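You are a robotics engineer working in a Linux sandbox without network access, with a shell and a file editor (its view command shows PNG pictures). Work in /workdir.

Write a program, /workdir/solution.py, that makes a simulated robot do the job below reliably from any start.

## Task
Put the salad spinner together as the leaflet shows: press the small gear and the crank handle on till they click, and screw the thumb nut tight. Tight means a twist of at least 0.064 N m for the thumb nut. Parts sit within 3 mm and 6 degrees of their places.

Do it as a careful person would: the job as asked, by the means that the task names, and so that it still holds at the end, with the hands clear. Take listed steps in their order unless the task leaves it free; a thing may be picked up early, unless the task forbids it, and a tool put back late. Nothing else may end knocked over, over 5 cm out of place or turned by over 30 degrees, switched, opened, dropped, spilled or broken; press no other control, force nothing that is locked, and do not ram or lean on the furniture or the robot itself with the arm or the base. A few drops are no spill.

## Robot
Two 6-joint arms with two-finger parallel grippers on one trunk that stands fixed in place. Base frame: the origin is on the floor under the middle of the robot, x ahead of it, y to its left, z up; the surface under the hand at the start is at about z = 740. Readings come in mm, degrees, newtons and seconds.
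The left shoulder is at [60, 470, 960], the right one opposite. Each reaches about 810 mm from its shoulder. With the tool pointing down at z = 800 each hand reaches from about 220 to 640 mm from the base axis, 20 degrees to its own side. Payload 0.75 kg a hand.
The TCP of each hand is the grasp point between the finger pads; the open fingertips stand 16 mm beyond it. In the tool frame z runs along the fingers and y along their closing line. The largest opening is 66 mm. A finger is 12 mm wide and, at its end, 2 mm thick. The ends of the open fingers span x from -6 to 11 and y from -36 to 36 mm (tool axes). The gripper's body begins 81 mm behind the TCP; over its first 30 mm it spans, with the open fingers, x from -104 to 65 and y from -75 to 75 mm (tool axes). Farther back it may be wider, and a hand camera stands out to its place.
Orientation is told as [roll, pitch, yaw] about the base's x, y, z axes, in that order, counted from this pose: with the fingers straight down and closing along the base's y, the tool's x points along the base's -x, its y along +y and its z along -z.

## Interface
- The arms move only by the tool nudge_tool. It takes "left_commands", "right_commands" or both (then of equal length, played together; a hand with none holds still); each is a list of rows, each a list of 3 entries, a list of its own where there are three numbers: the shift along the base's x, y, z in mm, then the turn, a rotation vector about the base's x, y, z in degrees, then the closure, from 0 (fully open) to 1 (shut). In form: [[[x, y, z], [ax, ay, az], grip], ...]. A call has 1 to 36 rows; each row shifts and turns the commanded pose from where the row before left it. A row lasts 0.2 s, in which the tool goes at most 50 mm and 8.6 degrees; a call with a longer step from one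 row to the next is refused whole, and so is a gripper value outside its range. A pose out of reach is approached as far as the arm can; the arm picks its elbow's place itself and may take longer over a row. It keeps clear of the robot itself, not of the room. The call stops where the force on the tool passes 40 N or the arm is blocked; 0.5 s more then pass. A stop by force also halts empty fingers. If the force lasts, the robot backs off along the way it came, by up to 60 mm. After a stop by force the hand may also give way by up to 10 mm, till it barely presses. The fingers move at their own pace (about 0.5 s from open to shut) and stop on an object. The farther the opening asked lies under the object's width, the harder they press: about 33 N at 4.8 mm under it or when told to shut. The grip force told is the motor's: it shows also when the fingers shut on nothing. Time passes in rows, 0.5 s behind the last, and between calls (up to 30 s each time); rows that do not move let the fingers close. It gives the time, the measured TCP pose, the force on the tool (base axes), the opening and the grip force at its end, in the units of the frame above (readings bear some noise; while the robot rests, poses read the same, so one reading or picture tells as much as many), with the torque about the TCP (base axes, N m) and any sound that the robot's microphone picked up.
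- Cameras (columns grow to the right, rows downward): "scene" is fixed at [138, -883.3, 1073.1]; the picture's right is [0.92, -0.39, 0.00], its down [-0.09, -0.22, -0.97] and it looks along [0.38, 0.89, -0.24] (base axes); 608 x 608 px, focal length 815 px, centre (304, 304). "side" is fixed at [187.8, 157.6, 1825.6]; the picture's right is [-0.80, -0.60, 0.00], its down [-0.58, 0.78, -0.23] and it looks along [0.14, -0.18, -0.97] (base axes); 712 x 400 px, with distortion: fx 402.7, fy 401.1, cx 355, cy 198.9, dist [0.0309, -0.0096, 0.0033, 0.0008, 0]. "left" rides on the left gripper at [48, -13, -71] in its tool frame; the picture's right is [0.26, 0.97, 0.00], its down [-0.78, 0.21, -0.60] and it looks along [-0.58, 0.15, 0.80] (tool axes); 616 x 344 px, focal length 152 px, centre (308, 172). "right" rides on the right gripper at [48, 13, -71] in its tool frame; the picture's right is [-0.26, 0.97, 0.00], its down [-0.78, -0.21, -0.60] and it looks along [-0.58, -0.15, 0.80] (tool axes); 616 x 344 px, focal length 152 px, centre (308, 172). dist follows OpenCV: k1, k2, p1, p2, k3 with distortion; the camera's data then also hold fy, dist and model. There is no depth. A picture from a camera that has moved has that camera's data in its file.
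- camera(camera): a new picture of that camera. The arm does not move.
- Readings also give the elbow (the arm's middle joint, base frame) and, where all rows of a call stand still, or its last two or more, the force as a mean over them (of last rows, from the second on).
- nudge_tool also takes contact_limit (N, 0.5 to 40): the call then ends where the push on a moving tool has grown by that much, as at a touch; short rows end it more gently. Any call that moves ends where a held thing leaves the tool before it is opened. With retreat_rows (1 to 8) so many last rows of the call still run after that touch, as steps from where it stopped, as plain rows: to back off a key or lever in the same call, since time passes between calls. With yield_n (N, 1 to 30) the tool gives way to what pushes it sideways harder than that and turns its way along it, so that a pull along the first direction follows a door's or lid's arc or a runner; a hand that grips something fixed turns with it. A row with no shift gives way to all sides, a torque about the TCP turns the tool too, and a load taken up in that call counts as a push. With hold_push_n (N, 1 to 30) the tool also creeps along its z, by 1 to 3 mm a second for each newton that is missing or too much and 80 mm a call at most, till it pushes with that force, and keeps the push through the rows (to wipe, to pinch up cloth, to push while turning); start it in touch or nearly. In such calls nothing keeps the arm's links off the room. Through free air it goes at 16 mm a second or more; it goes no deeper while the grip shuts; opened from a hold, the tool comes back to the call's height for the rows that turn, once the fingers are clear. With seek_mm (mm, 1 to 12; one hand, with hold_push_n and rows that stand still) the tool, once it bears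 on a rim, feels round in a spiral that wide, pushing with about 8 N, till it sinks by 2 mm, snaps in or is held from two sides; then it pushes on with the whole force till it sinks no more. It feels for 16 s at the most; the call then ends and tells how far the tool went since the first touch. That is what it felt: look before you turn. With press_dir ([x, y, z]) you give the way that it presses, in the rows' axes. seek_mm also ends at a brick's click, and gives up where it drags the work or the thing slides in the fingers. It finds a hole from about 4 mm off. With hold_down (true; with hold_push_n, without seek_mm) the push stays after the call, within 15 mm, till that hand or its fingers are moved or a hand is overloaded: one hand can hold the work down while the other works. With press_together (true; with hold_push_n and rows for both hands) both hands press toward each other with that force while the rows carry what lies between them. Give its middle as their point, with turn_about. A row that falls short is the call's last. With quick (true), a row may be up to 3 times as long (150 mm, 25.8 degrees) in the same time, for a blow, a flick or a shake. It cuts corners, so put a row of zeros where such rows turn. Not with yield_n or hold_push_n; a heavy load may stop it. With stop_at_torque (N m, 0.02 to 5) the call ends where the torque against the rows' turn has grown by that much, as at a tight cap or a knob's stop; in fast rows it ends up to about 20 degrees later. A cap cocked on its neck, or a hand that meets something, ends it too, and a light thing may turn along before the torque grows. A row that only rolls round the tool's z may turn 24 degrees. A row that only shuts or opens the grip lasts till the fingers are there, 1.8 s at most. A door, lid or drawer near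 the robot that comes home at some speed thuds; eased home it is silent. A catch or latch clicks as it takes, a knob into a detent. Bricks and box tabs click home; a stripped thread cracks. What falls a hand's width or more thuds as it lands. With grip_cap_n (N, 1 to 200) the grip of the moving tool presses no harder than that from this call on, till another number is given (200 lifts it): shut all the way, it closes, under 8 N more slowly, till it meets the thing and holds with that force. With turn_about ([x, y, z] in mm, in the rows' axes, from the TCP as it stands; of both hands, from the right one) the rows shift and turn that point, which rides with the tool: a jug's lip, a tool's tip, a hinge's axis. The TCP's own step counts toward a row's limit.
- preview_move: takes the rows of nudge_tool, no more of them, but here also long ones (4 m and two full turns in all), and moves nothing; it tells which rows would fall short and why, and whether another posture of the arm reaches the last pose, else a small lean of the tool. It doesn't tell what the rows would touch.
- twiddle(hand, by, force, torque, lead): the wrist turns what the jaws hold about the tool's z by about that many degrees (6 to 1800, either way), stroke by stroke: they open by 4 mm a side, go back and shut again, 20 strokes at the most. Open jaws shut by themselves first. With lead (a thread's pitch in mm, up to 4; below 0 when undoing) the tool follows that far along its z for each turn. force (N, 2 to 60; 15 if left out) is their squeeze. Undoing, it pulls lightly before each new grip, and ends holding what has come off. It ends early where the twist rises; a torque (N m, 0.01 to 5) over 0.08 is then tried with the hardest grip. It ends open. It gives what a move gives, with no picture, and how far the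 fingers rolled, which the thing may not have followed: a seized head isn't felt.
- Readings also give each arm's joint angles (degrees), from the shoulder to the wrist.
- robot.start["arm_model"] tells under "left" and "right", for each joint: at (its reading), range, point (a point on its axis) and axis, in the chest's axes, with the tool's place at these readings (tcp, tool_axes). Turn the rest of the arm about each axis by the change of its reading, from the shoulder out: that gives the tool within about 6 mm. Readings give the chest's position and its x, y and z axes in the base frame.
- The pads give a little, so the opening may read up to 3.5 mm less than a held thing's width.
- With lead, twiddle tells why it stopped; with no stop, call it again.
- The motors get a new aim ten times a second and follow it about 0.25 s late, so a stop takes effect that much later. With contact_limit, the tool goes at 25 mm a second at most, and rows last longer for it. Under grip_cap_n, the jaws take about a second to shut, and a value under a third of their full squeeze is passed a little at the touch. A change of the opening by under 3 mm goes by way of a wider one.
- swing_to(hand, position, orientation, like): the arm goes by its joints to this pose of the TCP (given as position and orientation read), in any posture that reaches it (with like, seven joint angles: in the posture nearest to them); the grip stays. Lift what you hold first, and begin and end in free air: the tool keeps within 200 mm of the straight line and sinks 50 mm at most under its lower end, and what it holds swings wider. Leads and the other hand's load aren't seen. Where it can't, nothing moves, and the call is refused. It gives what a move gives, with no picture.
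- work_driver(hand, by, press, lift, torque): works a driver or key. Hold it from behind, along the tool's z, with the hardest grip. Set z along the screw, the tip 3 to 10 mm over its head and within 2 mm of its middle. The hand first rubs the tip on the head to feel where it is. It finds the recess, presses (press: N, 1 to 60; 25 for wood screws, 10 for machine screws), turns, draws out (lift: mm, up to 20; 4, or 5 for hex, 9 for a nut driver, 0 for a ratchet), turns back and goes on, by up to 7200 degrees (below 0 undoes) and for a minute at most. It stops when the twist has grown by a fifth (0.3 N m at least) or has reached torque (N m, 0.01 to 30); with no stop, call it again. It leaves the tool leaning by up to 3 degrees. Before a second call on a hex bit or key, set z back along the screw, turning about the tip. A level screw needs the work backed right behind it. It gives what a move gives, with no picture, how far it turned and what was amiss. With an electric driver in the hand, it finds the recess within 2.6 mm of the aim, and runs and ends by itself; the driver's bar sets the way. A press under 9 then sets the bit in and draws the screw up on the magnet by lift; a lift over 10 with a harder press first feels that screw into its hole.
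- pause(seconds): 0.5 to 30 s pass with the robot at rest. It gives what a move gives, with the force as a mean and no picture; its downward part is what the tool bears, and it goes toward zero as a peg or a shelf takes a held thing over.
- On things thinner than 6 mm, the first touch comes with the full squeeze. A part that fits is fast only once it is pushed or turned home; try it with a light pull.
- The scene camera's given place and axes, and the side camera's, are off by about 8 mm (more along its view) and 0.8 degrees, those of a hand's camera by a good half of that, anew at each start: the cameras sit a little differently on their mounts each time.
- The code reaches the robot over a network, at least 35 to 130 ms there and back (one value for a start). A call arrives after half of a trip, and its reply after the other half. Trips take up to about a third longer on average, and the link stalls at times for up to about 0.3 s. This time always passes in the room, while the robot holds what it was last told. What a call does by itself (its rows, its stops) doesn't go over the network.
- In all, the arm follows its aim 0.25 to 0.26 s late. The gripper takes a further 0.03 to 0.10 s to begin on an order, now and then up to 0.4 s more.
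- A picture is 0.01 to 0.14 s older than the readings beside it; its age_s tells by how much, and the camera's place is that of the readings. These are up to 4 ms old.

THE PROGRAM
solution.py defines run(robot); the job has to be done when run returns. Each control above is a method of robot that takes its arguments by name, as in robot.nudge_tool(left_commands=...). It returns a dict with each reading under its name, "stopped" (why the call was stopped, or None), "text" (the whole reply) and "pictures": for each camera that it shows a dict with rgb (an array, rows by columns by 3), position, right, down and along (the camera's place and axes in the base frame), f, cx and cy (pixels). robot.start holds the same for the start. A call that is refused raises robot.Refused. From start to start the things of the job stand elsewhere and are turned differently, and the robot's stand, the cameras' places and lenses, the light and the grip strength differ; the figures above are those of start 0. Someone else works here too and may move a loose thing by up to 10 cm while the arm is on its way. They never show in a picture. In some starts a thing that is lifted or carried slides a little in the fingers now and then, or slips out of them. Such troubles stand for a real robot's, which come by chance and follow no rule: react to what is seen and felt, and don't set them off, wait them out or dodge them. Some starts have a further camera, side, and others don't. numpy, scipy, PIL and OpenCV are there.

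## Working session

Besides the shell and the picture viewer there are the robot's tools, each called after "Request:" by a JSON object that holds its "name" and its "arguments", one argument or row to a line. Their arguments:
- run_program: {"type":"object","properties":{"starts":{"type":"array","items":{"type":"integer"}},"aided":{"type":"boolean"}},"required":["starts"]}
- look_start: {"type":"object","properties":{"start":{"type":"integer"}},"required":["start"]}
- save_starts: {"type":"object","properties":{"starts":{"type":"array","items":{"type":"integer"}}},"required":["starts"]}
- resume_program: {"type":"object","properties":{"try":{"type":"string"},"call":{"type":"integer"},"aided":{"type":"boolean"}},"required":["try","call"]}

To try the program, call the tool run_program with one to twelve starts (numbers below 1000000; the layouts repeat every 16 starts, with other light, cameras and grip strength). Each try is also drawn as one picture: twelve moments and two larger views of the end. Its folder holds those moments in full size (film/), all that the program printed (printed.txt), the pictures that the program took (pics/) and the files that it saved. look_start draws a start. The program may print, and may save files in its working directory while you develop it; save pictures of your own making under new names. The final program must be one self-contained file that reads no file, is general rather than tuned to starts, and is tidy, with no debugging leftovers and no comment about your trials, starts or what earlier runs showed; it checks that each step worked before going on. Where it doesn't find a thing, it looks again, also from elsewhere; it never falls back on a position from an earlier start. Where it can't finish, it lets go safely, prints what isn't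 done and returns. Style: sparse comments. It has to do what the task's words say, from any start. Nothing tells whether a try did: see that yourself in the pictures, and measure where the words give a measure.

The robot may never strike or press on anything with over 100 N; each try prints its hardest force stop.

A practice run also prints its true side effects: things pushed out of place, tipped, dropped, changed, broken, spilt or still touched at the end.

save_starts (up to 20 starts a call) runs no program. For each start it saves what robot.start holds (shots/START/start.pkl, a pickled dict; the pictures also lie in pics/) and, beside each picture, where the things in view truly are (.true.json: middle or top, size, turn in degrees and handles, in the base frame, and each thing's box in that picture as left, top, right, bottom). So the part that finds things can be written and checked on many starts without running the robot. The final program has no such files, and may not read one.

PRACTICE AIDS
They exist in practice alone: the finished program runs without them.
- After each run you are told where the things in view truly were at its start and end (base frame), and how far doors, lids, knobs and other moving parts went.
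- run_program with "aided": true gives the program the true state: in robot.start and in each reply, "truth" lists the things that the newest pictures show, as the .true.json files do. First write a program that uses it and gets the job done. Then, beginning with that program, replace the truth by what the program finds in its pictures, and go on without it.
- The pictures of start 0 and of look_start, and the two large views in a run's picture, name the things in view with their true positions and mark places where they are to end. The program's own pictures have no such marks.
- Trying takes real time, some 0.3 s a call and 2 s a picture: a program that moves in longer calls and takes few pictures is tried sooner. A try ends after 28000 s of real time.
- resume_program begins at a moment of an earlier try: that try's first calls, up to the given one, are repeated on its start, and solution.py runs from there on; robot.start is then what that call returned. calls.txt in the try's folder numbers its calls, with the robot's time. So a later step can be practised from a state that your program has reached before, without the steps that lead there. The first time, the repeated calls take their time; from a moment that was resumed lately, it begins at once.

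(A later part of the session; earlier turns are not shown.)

```bash
cd /workdir; for s in 97 112 113 96; do echo "=== $s"; grep -n "pick: lid\|turn_lid\|seated.*z8[12]\|Trouble" runs/057_start$s/trace.txt | cut -c1-190 | head -16; done; echo; awk '/INJECT handle/{c++} c>=1' runs/057_start96/trace.txt | cut -c1-210 | head -40
```

```text
=== 97
37: 158 pick: lid (504.6,-210.7,742.8 y-90 t0.5 s0.91/189) r lean3 q6 125 str520 w29.2 held 2.9,0.0,26.4 T(502,-211 z769 y-91 t0)
45: 186 seated: True (371.2,-1.7,819.7 y-14 t0.7 s0.93/239) rel 0.6,-1.6,0.3 T(367,0 z820 y-16 t0)
48: 198 pick: lid (369.5,-0.5,819.6 y-15 t0.1 s0.89/180) r lean2 q6 76 str573 w29.3 held 3.0,-0.0,26.2 T(367,1 z841 y-15 t1)
56: 223 seated: True (369.0,-0.4,819.4 y32 t0.6 s0.94/242) rel -0.7,-0.7,0.0 T(366,1 z820 y29 t0)
57: 223 turn_lid: (369.0,-0.4,819.4 y32 t0.6 s0.94/242) T(366,1 z820 y29 t0)
75:Trouble INJECT wheel at 37/350 -> T(327,-289 z744 y27 t0)
76:Trouble: injected.
141:Trouble: the wheel does not go on.
163:Trouble: the wheel sits askew in the fingers.
179:Trouble: the wheel sits askew in the fingers.
187:Trouble: the wheel sits askew in the fingers.
260:Trouble: the wheel does not go on.
=== 112
45: 207 pick: lid (494.8,-252.4,743.2 y-90 t0.3 s0.91/180) r lean2 q6 119 str490 w29.3 held 2.6,0.0,25.8 T(497,-258 z768 y-91 t0)
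53: 234 seated: True (366.2,0.5,818.5 y92 t0.5 s0.92/238) rel -2.3,-0.7,0.3 T(371,-3 z820 y84 t0)
56: 245 pick: lid (366.5,0.3,818.4 y92 t0.7 s0.89/179) r lean2 q6 -34 str569 w29.1 held 3.3,-0.0,26.3 T(371,-2 z846 y84 t0)
64: 272 seated: True (369.2,1.9,818.8 y54 t0.3 s0.92/237) rel 0.7,0.7,0.6 T(374,-1 z820 y49 t0)
65: 272 turn_lid: (369.2,1.9,818.8 y54 t0.3 s0.92/237) T(374,-1 z820 y49 t0)
79:Trouble INJECT wheel at 223/424 -> T(352,-175 z743 y75 t7)
80:Trouble: injected.
116:Trouble: the wheel sits askew in the fingers.
184: 545 seated: False (328.0,-65.8,833.7 y52 t0.3) rel -68.6,-105.2,-6.4 T(338,-62 z829 y53 t0)
185:Trouble: the wheel is not in its place.
192:Trouble: the wheel sits askew in the fingers.
292:Trouble: the right arm was stopped on its way.
310:Trouble: the right arm was stopped on its way.
=== 113
37: 161 pick: lid (502.7,-212.6,742.9 y-89 t0.8 s0.87/162) r lean3 q6 125 str518 w29.5 held 4.2,-0.0,25.4 T(503,-209 z769 y-90 t0)
46: 191 seated: True (374.4,-4.3,819.7 y-14 t0.7 s0.93/236) rel -0.5,-1.6,0.1 T(372,-1 z820 y-18 t0)
49: 202 pick: lid (373.7,-3.7,819.5 y-18 t0.4 s0.86/156) r lean3 q6 79 str571 w29.5 held 3.4,0.0,25.3 T(373,-1 z846 y-19 t0)
58: 232 seated: True (376.0,-3.7,819.9 y-14 t0.6 s0.92/237) rel 1.3,-1.1,0.3 T(373,0 z820 y-15 t0)
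59: 232 turn_lid: (376.0,-3.7,819.9 y-14 t0.6 s0.92/237) T(373,0 z820 y-15 t0)
82:Trouble INJECT wheel at 59/316 -> T(339,-260 z744 y19 t0)
83:Trouble: injected.
87:Trouble: the right arm was stopped on its way.
117:Trouble: the nut is not tight.
141:Trouble: the nut is not tight.
164:Trouble INJECT handle at 224/412 -> T(416,-203 z739 y34 t83)
165:Trouble: injected.
178:Trouble: the handle could not be gripped.
191:Trouble: the handle could not be gripped.
204:Trouble: the handle could not be gripped.
217:Trouble: the handle could not be gripped.
=== 96
46: 207 pick: lid (494.1,-252.6,743.6 y-90 t0.8 s0.90/174) r lean2 q6 120 str491 w29.3 held 1.7,-0.0,26.6 T(498,-256 z766 y-91 t0)
54: 235 seated: True (367.9,-2.3,819.3 y-70 t0.4 s0.94/236) rel 0.3,-0.0,-0.1 T(373,-5 z820 y-71 t0)
57: 246 pick: lid (367.5,-0.9,819.4 y-69 t0.8 s0.88/161) r lean2 q6 128 str575 w29.5 held 1.8,-0.0,26.5 T(374,-4 z842 y-71 t0)
65: 278 seated: True (367.5,-1.3,819.5 y-70 t0.4 s0.94/236) rel 0.1,1.0,0.1 T(372,-4 z820 y-72 t0)
66: 278 turn_lid: (367.5,-1.3,819.5 y-70 t0.4 s0.94/236) T(372,-4 z820 y-72 t0)
80:Trouble INJECT wheel at 200/336 -> T(363,-202 z744 y-6 t0)
81:Trouble: injected.
123:Trouble INJECT handle at 90/370 -> T(552,-333 z744 y146 t180)
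124:Trouble: injected.
136:Trouble: the handle does not click on.
223:Trouble: the handle does not click on.
238:Trouble: the handle does not click on.
243:Trouble: the handle could not be gripped.
255:Trouble: the handle does not click on.

Trouble INJECT handle at 90/370 -> T(552,-333 z744 y146 t180)
Trouble: injected.
 492 inspect: wheel (383.2,-44.5,841.3 y-92 t0.5 s0.78/194) T(387,-57 z841 y-92 t0)
 532 pick: handle (549.2,-327.1,745.1 y0 t0.1 s0.73/40) r lean1 q6 61 str512 w22.0 held 2.0,0.0,24.4 T(556,-333 z772 y147 t178)
 535 measure: gap 37.3 off -6.2,-3.6 held 2.8,-0.2,24.0 s0.53 w21.8 (375.0,-97.9,900.1 y93 t9.5) T(381,-99 z899 y-121 t179) F-0 on (383.2,-44.8,841.6 y-92 t0.6 s0.83/55)
 539 measure: gap 23.8 off 0.2,1.0 held 2.8,0.0,26.0 s0.54 w21.8 (381.1,-93.6,886.6 y93 t7.0) T(385,-96 z886 y-120 t171) F2 on (383.0,-44.9,841.6 y-92 t0.8 s0.77/62)
 540 dip: (379.2,-95.2,875.1 y93 t8.5) T(384,-97 z874 y-121 t173) F2
 541 lid_under_handle: t3.0 s0.68 T(383,3 z819 y-85 t0) T(387,-57 z839 y-92 t2)
 542 push: 0.0 (378.7,-95.5,875.2 y93 t8.7) T(383,-98 z874 y-121 t173) F0
 543 lid_under_handle: t0.3 s0.75 T(383,3 z820 y-85 t0) T(387,-57 z839 y-92 t2)
 545 push: 0.0 (381.4,-93.3,874.9 y93 t0.5) T(384,-97 z873 y-121 t165) F-1
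 546 lid_under_handle: t0.3 s0.70 T(383,5 z820 y-84 t0) T(388,-55 z839 y-90 t2)
 560 push: 16 (380.2,-98.8,851.6 y93 t1.3) T(382,-102 z850 y-121 t156) F3
Trouble: the handle does not click on.
 561 free_place: 540.0,-332.0,744.0
 572 push: 0.0 (540.0,-331.7,742.0 y59 t0.0) T(538,-335 z741 y-154 t156) F0
 574 put_aside: r lean15 q6 0 str446 (540.0,-331.7,742.0 y59 t0.0) T(545,-337 z744 y-154 t180)
 577 inspect: wheel (386.0,-45.3,841.1 y-74 t0.3 s0.75/180) T(393,-57 z841 y-74 t0)
 586 pick: handle (541.3,-333.8,743.2 y-0 t0.0 s0.63/32) r lean0 q6 1 str506 w17.9 held 4.8,-0.0,27.8 T(545,-338 z767 y-155 t180)
 589 measure: gap 35.8 off -2.0,-3.1 held 5.9,0.2,28.1 s0.69 w17.8 (397.6,-95.4,899.1 y32 t5.9) T(404,-96 z898 y-123 t180) F-2 on (385.9,-45.1,841.3 y-74 t0.2 s0.90/94)
 592 measure: gap 24.9 off 0.6,-0.6 held 5.8,0.2,27.9 s0.69 w17.8 (400.1,-93.1,888.4 y32 t0.8) T(405,-95 z885 y-123 t174) F2 on (385.9,-45.3,841.4 y-74 t0.1 s0.86/99)
 594 dip: (398.6,-92.4,877.6 y32 t0.4) T(404,-95 z875 y-123 t175) F4
 595 lid_under_handle: t0.5 s1.00 T(377,1 z819 y-74 t0) T(393,-57 z839 y-74 t2)
 596 push: 0.0 (398.0,-92.5,877.6 y32 t0.5) T(403,-95 z875 y-123 t175) F0
 597 lid_under_handle: t0.4 s1.00 T(377,1 z819 y-74 t0) T(393,-57 z839 y-75 t2)
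 599 push: 0.0 (399.6,-91.6,877.2 y32 t0.5) T(405,-94 z875 y-123 t174) F3
 600 lid_under_handle: t0.4 s1.00 T(377,1 z819 y-74 t0) T(393,-57 z839 y-74 t2)
 600 press_on_pin: False
 602 measure: gap 34.5 off -0.0,0.8 held 5.9,0.2,27.8 s0.69 w17.8 (399.5,-91.0,896.9 y32 t0.4) T(405,-93 z894 y-123 t175) F-4 on (385.7,-44.4,841.1 y-74 t0.3 s0.84/98)
 606 measure: gap 23.5 off -0.0,0.1 held 5.9,0.3,27.9 s0.67 w17.8 (399.5,-92.2,885.9 y32 t0.2) T(405,-94 z883 y-122 t175) F0 on (385.7,-44.5,841.0 y-74 t0.8 s0.88/97)
 610 dip: (400.6,-92.3,878.2 y32 t0.5) T(406,-94 z876 y-123 t175) F4
 611 lid_under_handle: t0.4 s1.00 T(377,1 z820 y-74 t0) T(393,-57 z839 y-74 t2)
 613 push: 0.0 (402.0,-92.3,877.4 y32 t0.1) T(407,-94 z875 y-122 t175) F4
 614 lid_under_handle: t0.4 s1.00 T(377,1 z819 y-74 t0) T(394,-57 z838 y-73 t3)
 616 push: 0.0 (403.3,-92.1,877.4 y32 t0.7) T(408,-94 z874 y-122 t174) F3
 617 lid_under_handle: t0.5 s1.00 T(377,1 z819 y-74 t1) T(394,-57 z838 y-72 t3)
 617 press_on_pin: False
 619 measure: gap 36.4 off 2.8,0.2 held 5.9,0.3,27.8 s0.75 w17.8 (404.1,-91.5,897.9 y32 t0.6) T(409,-94 z895 y-122 t174) F-4 on (386.3,-44.3,840.8 y-72 t0.8 s0.87/104)
 622 measure: gap 25.2 off -0.2,-1.4 held 6.0,0.1,27.5 s0.68 w17.8 (401.3,-93.2,887.3 y32 t0.2) T(407,-95 z884 y-122 t175) F2 on (386.3,-44.5,840.8 y-72 t0.7 s0.84/97)
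 630 dip: (399.5,-92.3,878.2 y32 t0.2) T(405,-94 z875 y-122 t175) F4
```

```bash
cd /workdir; awk '/INJECT handle/{c++} c>=1' runs/057_start113/trace.txt | cut -c1-210 | head -30; echo; grep -n "force" runs/057_start113/trace.txt | head -5 | cut -c1-200; sed -n '/def grasps/,/def pick/p' src/50_job.py
```

```text
Trouble INJECT handle at 224/412 -> T(416,-203 z739 y34 t83)
Trouble: injected.
 557 inspect: wheel (392.2,27.6,841.7 y-48 t0.1 s0.67/174) T(396,23 z841 y-48 t0)
 563 search: handle (423.2,-215.6,751.9 y32 t83.0 s0.71/34) T(416,-203 z739 y34 t83)
   [568] stopped in row 3 (right hand): the force on the tool passed its limit at 43 N (the readings are from after the stop); the commanded pose is now the measured one
 568 lower: BLOCKED 7.7,6.7,42.9
   [573] stopped in row 3 (right hand): the force on the tool passed its limit at 40 N (the readings are from after the stop); the commanded pose is now the measured one
 573 lower: BLOCKED 8.4,3.2,40.2
   [578] stopped in row 3 (right hand): the force on the tool passed its limit at 42 N (the readings are from after the stop); the commanded pose is now the measured one
 578 lower: BLOCKED 6.5,5.3,40.6
   [583] stopped in row 3 (right hand): the force on the tool passed its limit at 43 N (the readings are from after the stop); the commanded pose is now the measured one
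 583 lower: BLOCKED 7.5,3.8,39.6
   [588] stopped in row 3 (right hand): the force on the tool passed its limit at 42 N (the readings are from after the stop); the commanded pose is now the measured one
 588 lower: BLOCKED 7.9,5.1,40.2
Trouble: the handle could not be gripped.
   [595] stopped in row 3 (right hand): the force on the tool passed its limit at 56 N (the readings are from after the stop); the commanded pose is now the measured one
 595 lower: BLOCKED 8.8,3.3,36.8
   [600] stopped in row 2 (right hand): the force on the tool passed its limit at 46 N (the readings are from after the stop); the commanded pose is now the measured one
 600 lower: BLOCKED 6.5,5.0,37.5
   [605] stopped in row 2 (right hand): the force on the tool passed its limit at 45 N (the readings are from after the stop); the commanded pose is now the measured one
 605 lower: BLOCKED 8.3,3.2,36.9
   [610] stopped in row 2 (right hand): the force on the tool passed its limit at 43 N (the readings are from after the stop); the commanded pose is now the measured one
 610 lower: BLOCKED 7.1,4.9,37.0
   [615] stopped in row 2 (right hand): the force on the tool passed its limit at 45 N (the readings are from after the stop); the commanded pose is now the measured one
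 615 lower: BLOCKED 8.6,4.0,36.5
   [620] stopped in row 2 (right hand): the force on the tool passed its limit at 53 N (the readings are from after the stop); the commanded pose is now the measured one
 620 lower: BLOCKED 7.8,4.7,35.8
Trouble: the handle could not be gripped.
   [627] stopped in row 2 (right hand): the force on the tool passed its limit at 51 N (the readings are from after the stop); the commanded pose is now the measured one
 627 lower: BLOCKED 6.9,2.6,34.5

168:   [568] stopped in row 3 (right hand): the force on the tool passed its limit at 43 N (the readings are from after the stop); the commanded pose is now the measured one
170:   [573] stopped in row 3 (right hand): the force on the tool passed its limit at 40 N (the readings are from after the stop); the commanded pose is now the measured one
172:   [578] stopped in row 3 (right hand): the force on the tool passed its limit at 42 N (the readings are from after the stop); the commanded pose is now the measured one
174:   [583] stopped in row 3 (right hand): the force on the tool passed its limit at 43 N (the readings are from after the stop); the commanded pose is now the measured one
176:   [588] stopped in row 3 (right hand): the force on the tool passed its limit at 42 N (the readings are from after the stop); the commanded pose is now the measured one
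    def grasps(self, arm, name, lean):
        """Ways to take the part, as cost and tool's pose. A standing one is taken with at least that lean."""
        pose = self.parts[name]
        if lies(pose):
            end, axis = (pose.at(PIN, 21), 0) if name == "wheel" else (pose.at(0, 23), 2)
            for turn, tilt in [(0, -35), *product((0, 180), (0, 15, 30))]:
                R = tool_frame(heading(pose.R[:, axis]) + turn, tilt)
                yield (tilt + 35) * 2, end - R @ [3, 0, 8], R
            return
        middle, span = (heading(-pose.R[:, 0]), 20) if name in ("lid", "wheel") else (heading(pose.p - arm.shoulder), 150)
        ways, tipped = {0: 0.0}, swing(UP, pose.R[:, 2]) if tilt_of(pose.R) > 3 else np.eye(3)
        if name == "lid":
            ways = {back: abs(stud_error(self.spot, spin(heading(arm.shoulder - self.spot) + back))) for back in (0, 180)}
        for turn, back in product(range(-span, span + 1, 10), ways):
            tilt = lean
            while tilt < 41:
                R = tool_frame(middle + turn + back, tilt)
                low = min((R @ [x, 0, 15.65])[2] for x in (-1, 8.65))
                p, R = pose.p + tipped @ flat(-R @ [2.5, 0, 10], TIPS[name] - low), tipped @ R
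                if arm.stretch(p + 40 * UP, R) < REACH:
                    yield tilt + abs(turn) / span * 3 + ways[back], p, R
                    tilt += 7 if name in SMALL else 40
                tilt += 2

    def plan_grasp(self, arm, name, lean, kept=None):
        """The cost and the tool's pose of the best grasp; one close to the orientation kept is preferred."""
        points, best = gripper_points(WIDTHS[name] + 18), (np.inf, None, None)
        obstacles, rims = self.obstacles(name), self.table.rims(self.parts[name].p)
        for cost, p, R in self.grasps(arm, name, lean):
            world, joints = p + points @ R.T, arm.inverse(p, R)
            cost += (2 * np.maximum(12 - clearance(world, obstacles), 0).sum() + 5 * max(abs(joints[5]) - 160, 0)
                     + 3 * np.max(6 - clearance(world, rims), initial=0)
                     + 30 * sum(abs(wrap(tool_yaw(R) - yaw, 180)) < 25 for yaw in self.blocked.get(name, ()))
                     + 5 * (kept is not None and norm(rotvec(R @ kept.T)) > 25))
            if arm.stretch(p + 40 * UP, R) < REACH and abs(joints[3]) < 100 and 12 < joints[4] < 118 and cost < best[0]:
                best = cost, p, R
        return best

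    def pick(self, arm, name, lean):
```

```bash
cd /workdir && ls && wc -l src/*.py && cat src/10_geometry.py && cat x11.py && cat hook.py && cat build.py
```

```text
arm0.py
base.py
basket_set.pkl
build.py
cal.pkl
cmd.txt
dev.py
e1.py
e10.py
e11.py
e2.py
e3.py
e4.py
e5.py
e6.py
e7.py
e8.py
e9.py
ed.py
fin.py
fing.pkl
fing.py
fing2.py
handle_set.pkl
handle_set2.pkl
hook.py
kin.py
kin_.py
lens2.py
lg.py
pics
plot.py
rp.py
runs
shots
sm.py
solution.py
src
src_old1
start0
sv.pkl
t1.py
t10.py
t11.py
t12.py
t13.py
t14.py
t15.py
t16.py
t17.py
t18.py
t19.py
t2.py
t20.py
t21.py
t22.py
t23.py
t24.py
t25.py
t26.py
t27.py
t28.py
t29.py
t3.py
t30.py
t31.py
t32.py
t33.py
t34.py
t35.py
t36.py
t37.py
t38.py
t39.py
t4.py
t40.py
t41.py
t42.py
t43.py
t44.py
t45.py
t46.py
t47.py
t48.py
t49.py
t5.py
t50.py
t51.py
t52.py
t53.py
t54.py
t55.py
t56.py
t57.py
t58.py
t59.py
t6.py
t60.py
t61.py
t62.py
t63.py
t64.py
t65.py
t66.py
t67.py
t68.py
t69.py
t7.py
t70.py
t8.py
t9.py
util.py
v
vis0.py
vis0_.py
x1.py
x10.py
x11.py
x12.py
x13.py
x14.py
x15.py
x16.py
x17.py
x18.py
x2.py
x3.py
x4.py
x5.py
x6.py
x7.py
x8.py
x9.py
xr.py
  115 src/10_geometry.py
  175 src/20_vision.py
  113 src/30_shapes.py
  166 src/35_find.py
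  271 src/40_arm.py
  763 src/50_job.py
 1603 total
"""Assembles the salad spinner by visual servoing with the two hand cameras (mm, degrees, newtons)."""
from collections import namedtuple
from copy import copy
from itertools import product

import cv2
import numpy as np
from scipy.ndimage import gaussian_filter, gaussian_filter1d, map_coordinates
from scipy.spatial.transform import Rotation

UP = np.array([0.0, 0.0, 1.0])
DOWN = np.diag([-1.0, 1.0, -1.0])
FLANGE = np.array([[0.0, 0.0, 1.0], [0.0, 1.0, 0.0], [-1.0, 0.0, 0.0]])
SIDE = {"left": 1, "right": -1}
TABLE = 740.0


class Failed(Exception):
    pass


# ---------------------------------------------------------------- geometry

def rot(vector):
    return Rotation.from_rotvec(np.radians(np.asarray(vector, float))).as_matrix()


def rotvec(matrix):
    return np.degrees(Rotation.from_matrix(matrix).as_rotvec())


def spin(angle):
    return rot(UP * angle)


def norm(v):
    return float(np.linalg.norm(v))


def unit(v):
    return np.asarray(v, float) / max(norm(v), 1e-9)


def flat(v, z=0.0):
    return np.array([v[0], v[1], z], float)


def heading(v):
    return float(np.degrees(np.arctan2(v[1], v[0])))


def toward(angle):
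    return spin(angle)[:, 0]


def wrap(angle, period=360.0):
    return (angle + period / 2) % period - period / 2


def swing(a, b):
    """The smallest rotation that takes direction a to direction b."""
    axis = np.cross(a, b)
    return rot(unit(axis) * np.degrees(np.arctan2(norm(axis), np.dot(a, b))))


def tilt_of(R):
    return float(np.degrees(np.arccos(np.clip(R[2, 2], -1, 1))))


def ramp(x, low, high):
    return np.clip((x - low) / (high - low), 0, 1)


def solve(residuals, x, scale, priors, steps=4):
    """Gauss-Newton with Cauchy weights on the residuals and plain weights on the priors."""
    x = np.array(x, float)
    both = lambda v: np.concatenate([residuals(v), priors(v)])
    plain = len(priors(x))
    for _ in range(steps):
        r = both(x)
        J = np.column_stack([(both(x + d) - r) * 1e3 for d in np.eye(len(x)) * 1e-3])
        w = 1 / (1 + (r / scale) ** 2)
        w[len(w) - plain:] = 1
        H = J.T @ (J * w[:, None]) + 1e-9 * np.eye(len(x))
        x -= np.linalg.solve(H, J.T @ (w * r))
    return x, H


def shoulder(side):
    return np.array([60.0, 470.0 * SIDE[side], 960.0])


def forward(side, q):
    s = -SIDE[side]
    R = spin(s * q[0]) @ rot([0, q[1], 0])
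    p = shoulder(side) + R @ [60, 0, 300]
    R = R @ rot([0, q[2] - 90, 0])
    p = p + R @ [300, 0, 0]
    R = R @ rot([s * q[3], 0, 0]) @ rot([0, q[4], 0]) @ rot([s * q[5], 0, 0])
    return p + R @ [200, 0, 0], R @ FLANGE


def inverse(side, p, R):
    s = -SIDE[side]
    w = p - 200 * R[:, 2] - shoulder(side)
    upper, d = np.hypot(60, 300), min(norm(w), 605.0)
    lift = np.degrees(np.arctan2(w[2], np.hypot(w[0], w[1]))
                      + np.arccos(np.clip((upper ** 2 + d ** 2 - 9e4) / (2 * upper * d), -1, 1)))
    bend = np.degrees(np.arccos(np.clip((upper ** 2 + 9e4 - d ** 2) / (600 * upper), -1, 1)))
    q1 = 90 - lift - heading([300, 60])
    q2 = 270 - lift - bend - q1
    wrist = (spin(heading(w)) @ rot([0, q1 + q2 - 90, 0])).T @ R @ FLANGE.T
    a, b, c = Rotation.from_matrix(wrist).as_euler("XYX", degrees=True)
    return np.array([s * heading(w), q1, q2, s * a, b, s * c])

def run(robot):
    for t in robot.start.get('truth', []): TRUTH[t['name'].split()[-1]] = t
    j=Job(robot)
    if STATE: restore(j,STATE)
    try: go(j)
    except Exception: print(traceback.format_exc()); _print('CRASH')
    dump()
_carry, _grasps, DONE = Job.carry, Job.grasps, set()
def carry(j, arm, p, Q):
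    name = arm.holds
    if name in DROPS and name not in DONE and traceback.extract_stack()[-2].name == 'put_on':
        DONE.add(name); rng = j.rng
        tool, R = arm.tool_pose(p, Q); p0, R0 = arm.pose; z = tool[2] + max(j.ceiling - p[2], 0)
        d = unit(flat(tool - p0)); L = norm(flat(tool - p0)); s = DROPS[name](rng, L)
        R1 = rot(rotvec(R @ R0.T) * s / L) @ R0
        if name == 'handle' and TOPPLE: R1 = rot(toward(rng.uniform(0, 360)) * 35) @ R1; z = 830
        arm.travel(arm.drawn_in(flat(p0 + d * max(s - 30, 0), z), R1), R1, z, 25.0)
        j.link.call('nudge_tool', **{arm.side + '_commands': [[list(map(float, d * 10)), [0, 0, 0], g] for g in (1, 1 - (WIDTHS[name] + 1) / 66, 0.3, 0.3)]})
        arm.grip(0); j.link.call('pause', seconds=1.0)
        print(f'Trouble INJECT {name} at {s:.0f}/{L:.0f} -> {tr(name)}')
        raise Failed('injected')
    return _carry(j, arm, p, Q)
Job.carry = carry
def grasps(j, arm, name, lean):
    return [g for g in _grasps(j, arm, name, lean) if name != 'lid' or not REVERSE or g[0] >= 180]
Job.grasps = grasps
after(Job, 'turn_lid', lambda j, r: f'{ps(j.parts["lid"])} {tr("lid")}')
after(Job, 'put_aside', lambda j, r, arm: f'{ori_s(arm)} {ps(j.parts["handle"])} {tr("handle")}')
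def go(j):
    j.rng = np.random.default_rng(int(abs(j.link.reading['right_position'][0] * 10 + j.link.reading['left_ft_force'][0] * 1000)))
    whole(j)
REVERSE, TOPPLE = True, True
DROPS = {n: (lambda rng, L: rng.uniform(0, max(L - 125, 1))) for n in ('wheel', 'handle')}
after(Arm, 'swing_to', lambda arm, r, p, R: f'{r} {arm.read("joint angles")} {v3(arm.pose[0] - p)}')


# ================================================================ dev hooks
import pickle, base64, traceback, time
np.set_printoptions(precision=2, suppress=True, linewidth=220)
TRACE = []
_print = print
def print(*a): TRACE.append(' '.join(map(str, a)))
LOG, FITS, STATES, TRUTH, BASE = [], [], {}, {}, [0]
_call, _look, _fit = Link.call, Arm.look, fit
KNOWN = ('left_', 'right_', 'chest', 'clock', 'taken', 'stops so far', 'left joints', 'right joints')
def call(self, name, **k):
    r = _call(self, name, **k)
    LOG.append((name, k, {a: b for a, b in r.items() if a != 'pictures'}))
    for t in r.get('truth', []): TRUTH[t['name'].split()[-1]] = t
    for l in r['text'].splitlines():
        if not l.startswith(KNOWN): print(f'   [{len(LOG)}] {l[:170]}')
    return r
Link.call = call
_vinit = View.__init__
VIEWS = []
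def vinit(self, arm, picture, width):
    _vinit(self, arm, picture, width); self.index = len(VIEWS); self.call = len(LOG)
    VIEWS.append(dict(side=arm.side, call=len(LOG), width=width, picture={**{a: b for a, b in picture.items() if a != 'rgb'}, 'png': cv2.imencode('.png', np.ascontiguousarray(picture['rgb']))[1]}, truth=dict(TRUTH)))
View.__init__ = vinit
def fit(shape, views, guess, *a, **k):
    r = _fit(shape, views, guess, *a, **k); v = views[0]
    name = next((n for D in (SHAPES, HELD) for n, s in D.items() if s is shape), "stud" if shape is STUD_TIP else "below" if shape is WHEEL_FROM_BELOW else "?")
    FITS.append(dict(view=v.index, name=name, guess=(guess.p, guess.R), args=(a, k), result=(r.p, r.R, r.support, r.count), hidden=v.hidden,
                     arm=(v.arm.offset.copy(), v.arm.lens, v.arm.gain, v.arm.bias), by=traceback.extract_stack()[-2].name, by2=traceback.extract_stack()[-3].name))
    return r
def freeze(o):
    if isinstance(o, Pose): return ('Pose', dict(o.__dict__))
    if isinstance(o, Table): return ('Table', {a: b for a, b in o.__dict__.items() if a not in ('cells', 'margin')} | {'tray': cv2.imencode('.png', o.tray)[1]})
    if isinstance(o, dict): return {a: freeze(b) for a, b in o.items()}
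    return o
def thaw(o):
    if isinstance(o, tuple) and len(o) == 2 and isinstance(o[0], str) and o[0] == 'Pose':
        p = Pose([0, 0, 0]); p.__dict__.update(o[1]); return p
    if isinstance(o, tuple) and len(o) == 2 and isinstance(o[0], str) and o[0] == 'Table':
        t = Table.__new__(Table); t.__dict__.update(o[1]); t.tray = cv2.imdecode(t.tray, 0)
        t.cells = np.dstack([*(np.indices(t.SIZE) * t.STEP + t.CORNER[:, None, None]), np.zeros(t.SIZE)])
        t.margin = sum(cv2.distanceTransform(m, cv2.DIST_L2, 5) for m in (t.tray, 1 - t.tray)) * t.STEP
        return t
    if isinstance(o, dict): return {a: thaw(b) for a, b in o.items()}
    return o
def mark(job, tag):
    STATES[tag] = pickle.dumps(dict(call=len(LOG)+BASE[0], job={a: freeze(b) for a, b in job.__dict__.items() if a not in ('link', 'arms', 'calibration', 'views')},
        arms={s: {a: freeze(b) for a, b in m.__dict__.items() if a != 'link'} for s, m in job.arms.items()},
        sight=[(s[0].side,) + tuple(s[1:]) for s in job.calibration.sightings]))
    print(f'== {tag} at call {len(LOG)+BASE[0]} clock {job.link.reading["clock"]} pics {len(VIEWS)} cpu {time.process_time():.0f} wall {time.time()-T0:.0f}')
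def restore(job, blob):
    d = pickle.loads(base64.b64decode(blob)); job.__dict__.update(thaw(d['job'])); BASE[0] = d['call']
    for s, m in job.arms.items(): m.__dict__.update(thaw(d['arms'][s]))
    job.calibration.sightings = [(job.arms[s[0]],) + tuple(s[1:]) for s in d['sight']]
def dump():
    open('trace.txt', 'w').write('\n'.join(TRACE) + '\n'); _print([l[:60] for l in TRACE if l.startswith(('Trouble', 'NOT'))])
    pickle.dump(dict(log=LOG, fits=FITS, views=VIEWS, states=STATES), open('log.pkl', 'wb'))
def tr(name):
    t = TRUTH.get(name)
    return f"T({t['centre'][0]:.0f},{t['centre'][1]:.0f} z{t['foot_top_z'][0]:.0f} y{t['yaw']:.0f} t{t['tilt']})" if t and 'tilt' in t else ''
def v3(p): return ','.join(f'{x:.1f}' for x in p)
def ps(p): return f'({v3(p.p)} y{heading(p.R[:, 0]):.0f} t{tilt_of(p.R):.1f}' + (f' s{p.support:.2f}/{p.count})' if p.count else ')') if p else 'None'

def after(cls, name, say):
    inner = getattr(cls, name)
    def outer(self, *a, **k):
        r = inner(self, *a, **k); text = say(self, r, *a, **k)
        if text: print(f' {len(LOG)+BASE[0]} {name}: {text}')
        return r
    setattr(cls, name, outer)
def ori_s(arm): p, R = arm.pose; return f'{arm.side[0]} lean{tilt_of(R @ DOWN):.0f} q6 {arm.twist:.0f} str{arm.stretch(p, R):.0f}'
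def part_s(arm): return f'{ps(arm.part_pose())} {tr(arm.holds)} F{arm.read("ft_force")[2]:.0f}' if arm.holds else ''
def survey_s(j, r):
    err = lambda n, p: v3(p.at(9.9 * (n == 'wheel')) - flat(TRUTH[n]['centre'], TRUTH[n]['foot_top_z'][0])) if n in TRUTH else v3(p.p)
    return ' '.join(f'{n}({err(n, p)})' for n, p in j.parts.items()) + f' front {j.table.front:.0f} ' + '\n    ' + ' '.join(f'{s[0]}[{v3(a.offset)}] lens {v3(a.lens[0] - mount(s)[0])} {v3(rotvec(a.lens[1].T @ mount(s)[1]))}' for s, a in j.arms.items())
after(Job, 'survey', survey_s)
after(Job, 'choose_spot', lambda j, r: v3(r))
after(Job, 'search', lambda j, r, n: f'{n} {ps(r)} {tr(n)}')
after(Job, 'inspect', lambda j, r, arm, n: f'{n} {ps(j.parts[n])} {tr(n)}')
after(Job, 'pick', lambda j, r, arm, n, lean: f'{n} {ps(j.parts[n])} {ori_s(arm)} w{arm.width} held {v3(arm.held.p)} {tr(n)}')
after(Job, 'measure', lambda j, r, arm: f'gap {r:.1f} off {v3((arm.part_pose().p - j.entry(arm.holds))[:2])} held {v3(arm.held.p)} s{arm.held.support:.2f} w{arm.width} {part_s(arm)}' + (f' on {ps(j.parts[SEATS[arm.holds].parent])}' if arm.holds in SMALL else ''))
after(Job, 'lid_under_handle', lambda j, r, arm, lid: f't{tilt_of(r.R):.1f} s{r.support:.2f} {tr("lid")} {tr("wheel")}')
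after(Job, 'press_on_pin', lambda j, r, arm, p, Q: f'{r}')
after(Job, 'bowl_change', lambda j, r, b: f'{r:.3f}')
after(Job, 'find_nut', lambda j, r, v: f'{ps(j.parts["nut"])} {tr("nut")}')
after(Job, 'release', lambda j, r, arm: '')
after(Job, 'free_place', lambda j, r, arm, n: v3(r))
after(Job, 'review', lambda j, r, v, p: 'MOVED ' + ' '.join(f'{n}{v3(q.p)}' for n, q in j.parts.items()) if r else '')
after(Job, 'seated', lambda j, r, arm, n: f'{r} {ps(j.parts[n])} rel {v3(j.parts[n].p - j.parts[SEATS[n].parent].at(SEATS[n].x, SEATS[n].home))} {tr(n)}')
after(Arm, 'push', lambda arm, r, p, R, force, *a: f'{force} {part_s(arm)}')
after(Arm, 'dip', lambda arm, r, d: part_s(arm))
after(Arm, 'lower', lambda arm, r, p, R: '' if r else f'BLOCKED {v3(arm.pose[0] - p)}')
after(Arm, 'roll', lambda arm, r, a, *b, **k: '' if a <= 0 else f'{a:.0f} tcp {v3(arm.pose[0])} q6 {arm.twist:.0f} T{arm.read("torque")[2]} F{arm.read("ft_force")[2]:.0f} w{arm.width} {tr("nut")} {tr("lid")}')
def whole(j, first=0, last=99):
    j.next = getattr(j, 'next', first)
    for i, (words, step) in enumerate(j.steps()):
        if j.next <= i <= last:
            if not j.attempt(step): print('NOT DONE', words); break
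            j.next = i + 1; mark(j, str(i))
    j.attempt(j.clear_hands)
TRIES = 3; T0 = time.time()
import sys,glob,pickle,base64
# usage: build.py [exp.py [run tag]]   (no args: final program)
src=''.join(open(f).read() for f in sorted(glob.glob('/workdir/src/*.py')))
if len(sys.argv)>1:
    src+=open('/workdir/hook.py').read()
    blob=None
    if len(sys.argv)>2:
        d=pickle.load(open(glob.glob(f'/workdir/runs/{sys.argv[2]}*/log.pkl')[0],'rb')); b=d['states'][sys.argv[3]]; print('resume at call',pickle.loads(b)['call']); blob=base64.b64encode(b).decode()
    src+=f'\nSTATE={blob!r}\n'+open(sys.argv[1]).read()
open('/workdir/solution.py','w').write(src); compile(src,'s','exec')
```

```bash
cd /workdir && cat src/40_arm.py
```

```text
# ---------------------------------------------------------------- the arms

STIFFNESS = 4.0  # N m per degree, shoulder and elbow
REACH = 585.0  # shoulder to wrist, with the elbow still a little bent
OPEN = 66.0


class Link:
    """The robot, its latest readings and what its microphone has picked up."""

    def __init__(self, robot):
        self.robot, self.reading, self.snapped = robot, robot.start, False

    def call(self, name, **arguments):
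        try:
            reply = getattr(self.robot, name)(**arguments)
        except self.robot.Refused as refusal:
            raise Failed(f"{name} was refused: {refusal}")
        if "clock" in reply:
            self.reading = reply
        self.snapped |= "snap" in str(reply.get("heard"))
        return reply


class Arm:
    """Poses are true ones: the joints' readings plus the offsets that the pictures have shown."""

    def __init__(self, link, side):
        self.link, self.side, self.shoulder = link, side, shoulder(side)
        self.offset, self.lead, self.bias = np.zeros(6), np.zeros(6), np.zeros(3)
        self.lens, self.gain = mount(side), np.ones(3)
        self.closure, self.holds, self.held, self.command = 0.0, None, None, DOWN

    def read(self, name):
        return np.asarray(self.link.reading[f"{self.side}_{name}"], float)

    @property
    def joints(self):
        R = Rotation.from_euler("xyz", self.read("orientation"), degrees=True).as_matrix() @ DOWN
        return inverse(self.side, self.read("position"), R)

    @property
    def pose(self):
        return self.forward(self.joints)

    @property
    def width(self):
        return float(self.read("gripper_width"))

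    @property
    def twist(self):
        return -SIDE[self.side] * self.joints[5]

    def forward(self, q):
        return forward(self.side, q + self.offset)

    def inverse(self, p, R):
        return inverse(self.side, p, R) - self.offset

    def stretch(self, p, R):
        return norm(p - 200 * R[:, 2] - self.shoulder)

    def drawn_in(self, p, R):
        """The nearest place at that height which is in reach."""
        wrist = p - 200 * R[:, 2] - self.shoulder
        return p - unit(flat(wrist)) * max(0.0, norm(wrist[:2]) - np.sqrt(REACH ** 2 - wrist[2] ** 2))

    def look(self):
        return View(self, self.link.call("camera", camera=self.side)["pictures"][self.side], self.width)

    def play_rows(self, rows, **limits):
        """Plays rows of (shift, turn) and keeps track of the commanded orientation."""
        for i in range(0, len(rows), 36):
            batch = [[list(map(float, shift)), list(map(float, turn)), self.closure] for shift, turn in rows[i:i + 36]]
            stopped = self.link.call("nudge_tool", **{f"{self.side}_commands": batch}, **limits)["stopped"]
            if stopped:
                self.lead, self.command = np.zeros(6), forward(self.side, self.joints)[1]
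                return stopped
            for _, turn, _ in batch:
                self.command = rot(turn) @ self.command
        return None

    def roll(self, angle, step=23.0, **limits):
        """Turns the last joint alone."""
        count = int(abs(angle) / step) + 1
        return self.play_rows([(np.zeros(3), self.command[:, 2] * angle / count)] * count, **limits)

    def send(self, path):
        """Commands these joint angles, one row each."""
        poses = [forward(self.side, q) for q in [self.joints + self.lead, *path]]
        rows = []
        for (p0, R0), (p1, R1) in zip(poses, poses[1:]):
            shift, turn = p1 - p0, rotvec(R1 @ R0.T)
            parts = int(max(norm(shift) / 48, norm(turn) / 8.4)) + 1
            rows += [(shift / parts, turn / parts)] * parts
        stopped = self.play_rows(rows)
        if not stopped:
            self.lead = path[-1] - self.joints
        return stopped

    def play(self):
        """How many degrees friction holds each joint behind its command."""
        p, R = self.pose
        return np.array([0.15, 0.13 + 0.0016 * norm(flat(p - 200 * R[:, 2] - self.shoulder)), 0.38, 0.1, 0.17, 0.1])

    def move(self, p, R, step=30.0):
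        """A straight move, with each joint's command leading it by its play."""
        p0, start, play = self.pose[0], self.joints, self.play()
        change = self.inverse(p, R) - start
        count = int(max(norm(p - p0) / step, np.abs(change).max() / 6.5)) + 1
        last, lead, way, path = start, np.clip(self.lead, -play, play), np.zeros(6), []
        for t in np.arange(1, count + 1) / count:
            q = self.inverse(p0 + (p - p0) * t, self.forward(start + change * t)[1])
            way = np.where(np.abs(q - last) > 0.04 / count, np.sign(q - last), way)
            lead = np.where(way != 0, way * play, lead * 0.8)
            path.append(q + lead)
            last = q
        stopped = self.send(path)
        if not stopped:
            play = self.play()
            moved = ((self.joints - start) * way > 0.1) | (np.abs(change) > 2)
            self.lead = np.where(moved, way * play, np.clip(self.lead, -play, play))
        return stopped

    def turn_joints(self, change):
        """Turns single joints; the others keep their commands."""
        play, start = self.play(), self.joints
        stopped = self.send([start + change + np.where(change == 0, np.clip(self.lead, -play, play), np.sign(change) * play)])
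        self.lead = np.where((self.joints - start) * np.sign(change) > 0.1, np.sign(change) * play, np.clip(self.lead, -play, play))
        return stopped

    def lever(self, point):
        """How far a point of the tool moves for each degree of each joint."""
        q = self.joints
        places = [p + R @ point for p, R in map(self.forward, [q, *(q + 0.01 * np.eye(6))])]
        return 100 * (np.array(places[1:]) - places[0])

    def lower(self, p, R):
        """Comes down on the pose in shrinking steps, so that the big joints don't reverse. False if it is blocked."""
        short = False
        for _ in range(6):
            z = self.pose[0][2]
            gap = z - p[2]
            if gap < 1.5 and norm(flat(self.pose[0] - p)) < 2.5:
                break
            step = 0.6 * gap if gap > 7 else gap
            if self.move(flat(p, z - step), R, 12.0):
                return False
            again, short = short, z - self.pose[0][2] < 0.7 * step - 3
            if short and again or self.read("ft_force")[2] > (7 if short else 12):
                return False
        return True

    def rise(self, height, step=10.0):
        p, R = self.pose
        self.travel(self.drawn_in(p + height * UP, R), R, 0.0, step)

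    def swing_to(self, p, R):
        """Goes by the joints. This call sets the command itself, so that it is known exactly afterwards."""
        q = self.inverse(p, R)
        p, R = forward(self.side, q)
        angles = Rotation.from_matrix(R @ DOWN).as_euler("xyz", degrees=True)
        stopped = self.link.call("swing_to", hand=self.side, position=p.tolist(), orientation=angles.tolist(),
                                 like=np.insert(q, 2, 0).tolist())["stopped"]
        self.lead, self.command = np.zeros(6), forward(self.side, self.joints)[1] if stopped else R
        return stopped

    def aim(self, point, target, tolerance):
        """Swings the wrist until the shoulder alone would bring that point of the tool down on the target."""
        for _ in range(int(4 / tolerance)):
            p, R = self.pose
            lever, miss = self.lever(point), target - p - R @ point
            miss -= lever[1] * miss[2] / lever[1, 2]
            change = np.linalg.solve(lever[3:5, :2].T, miss[:2])
            change *= np.abs(change) * np.linalg.norm(lever[3:5, :2], axis=1) > tolerance
            if not change.any():
                break
            self.turn_joints(np.r_[0, 0, 0, np.clip(change, -1, 1), 0])

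    def dip(self, depth):
        return self.turn_joints(np.eye(6)[1] * depth / -self.lever(np.zeros(3))[1, 2])

    def travel(self, p, R, height, step=35.0):
        """Up to that height, across, and down to the pose."""
        p0, R0 = self.pose
        legs = [(flat(p0, height), R0)] if p0[2] < height - 8 else []
        legs += [(flat(p, height), R)] if p[2] < height - 8 else []
        for q, Q in [(self.drawn_in(*leg), leg[1]) for leg in legs] + [(p, R)]:
            flipped = self.read("joint angles")[5] < 0
            if self.swing_to(q, Q) if flipped else self.move(q, Q, step):
                raise Failed(f"the {self.side} arm was stopped on its way")

    def grip(self, width, **limits):
        self.closure = float(np.clip(1 - width / OPEN, 0, 1))
        self.play_rows([(np.zeros(3), np.zeros(3))] * 2, **limits)

    def push(self, p, R, force, step=4.0):
        """Goes down to the pose; where it is blocked it presses with up to that force. Gives the height left.

        The shoulder and elbow lead by what an upright force bends them, so nothing is dragged sideways.
        """
        load, play = 0.0, self.play()
        for _ in range(40):
            z, q = self.pose[0][2], self.joints
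            if z < p[2] + 0.7:
                break
            change = self.inverse(flat(p, max(z - step, p[2])), R) - q
            bend = -np.degrees(self.lever(np.zeros(3))[:, 2]) * [0, 1, 1, 0, 0, 0] * load / 1000 / STIFFNESS
            lead = np.where(np.abs(change) > 0.15, np.sign(change) * play, np.clip(self.lead, -play, play))
            if self.send([q + change + np.r_[lead[0], play[1], lead[2:]] + bend]):
                break
            sunk = z - self.pose[0][2]
            if self.link.snapped:
                force = 0.0
            if sunk < 0.8:
                if load >= force:
                    break
                load = min(load + 4.0, force)
            elif sunk > 0.7 * step:
                load = max(load - 8.0, 0.0)
        left = self.pose[0][2] - p[2]
        self.send([self.joints])
        return left

    def part_pose(self):
        p, R = self.pose
        return Pose(p + R @ self.held.p, R @ self.held.R)

    def tool_pose(self, p, R):
        """The tool's pose that brings the held part to this pose."""
        tool = R @ self.held.R.T
        return p - tool @ self.held.p, tool


class Calibration:
    """Finds the joints' offsets from round parts that lie level, at a known height, and are seen more than once."""

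    def __init__(self, arms):
        self.arms, self.sightings = list(arms), []

    def add(self, view, name, pose, height, group):
        pose = fit(SHAPES[name], [view], pose, (3, 2, 1.5), (50, 50, 50), 20.0)
        if pose.support < 0.8 or pose.count < 60:
            return
        spread = np.linalg.inv(pose.info)[:5, :5] * 0.7 + np.diag([0.5, 0.5, 0.7, 0.2, 0.2]) ** 2
        self.sightings.append((view.arm, inverse(view.arm.side, *view.read), view.R.T @ (pose.p - view.p),
                               view.R.T @ pose.R[:, 2], np.linalg.cholesky(np.linalg.inv(spread)).T, height, group))

    def update(self):
        groups = list({s[-1]: 0 for s in self.sightings})

        def seen(x):
            for arm, q, p, axis, weight, height, group in self.sightings:
                tool_p, tool_R = forward(arm.side, q + x[:12].reshape(2, 6)[self.arms.index(arm)])
                yield tool_p + tool_R @ p, np.degrees(tool_R @ axis), weight, height, groups.index(group)

        def misses(x):
            return np.concatenate([weight @ np.r_[p - flat(x[12 + 2 * i:], height), -axis[1], axis[0]]
                                   for p, axis, weight, height, i in seen(x)])

        if not groups:
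            return
        x = np.concatenate([arm.offset for arm in self.arms])
        x = np.concatenate([x] + [np.median([s[0][:2] for s in seen(x) if s[-1] == i], 0) for i in range(len(groups))])
        usual = np.tile([0.9, 1.0, 1.5, 2.2, 2.2, 2.5], 2)
        for scale in (8.0, 2.0):
            x, _ = solve(misses, x, scale, lambda v: v[:12] / usual, steps=3)
        for arm, offset in zip(self.arms, x[:12].reshape(2, 6)):
            arm.offset = offset
```

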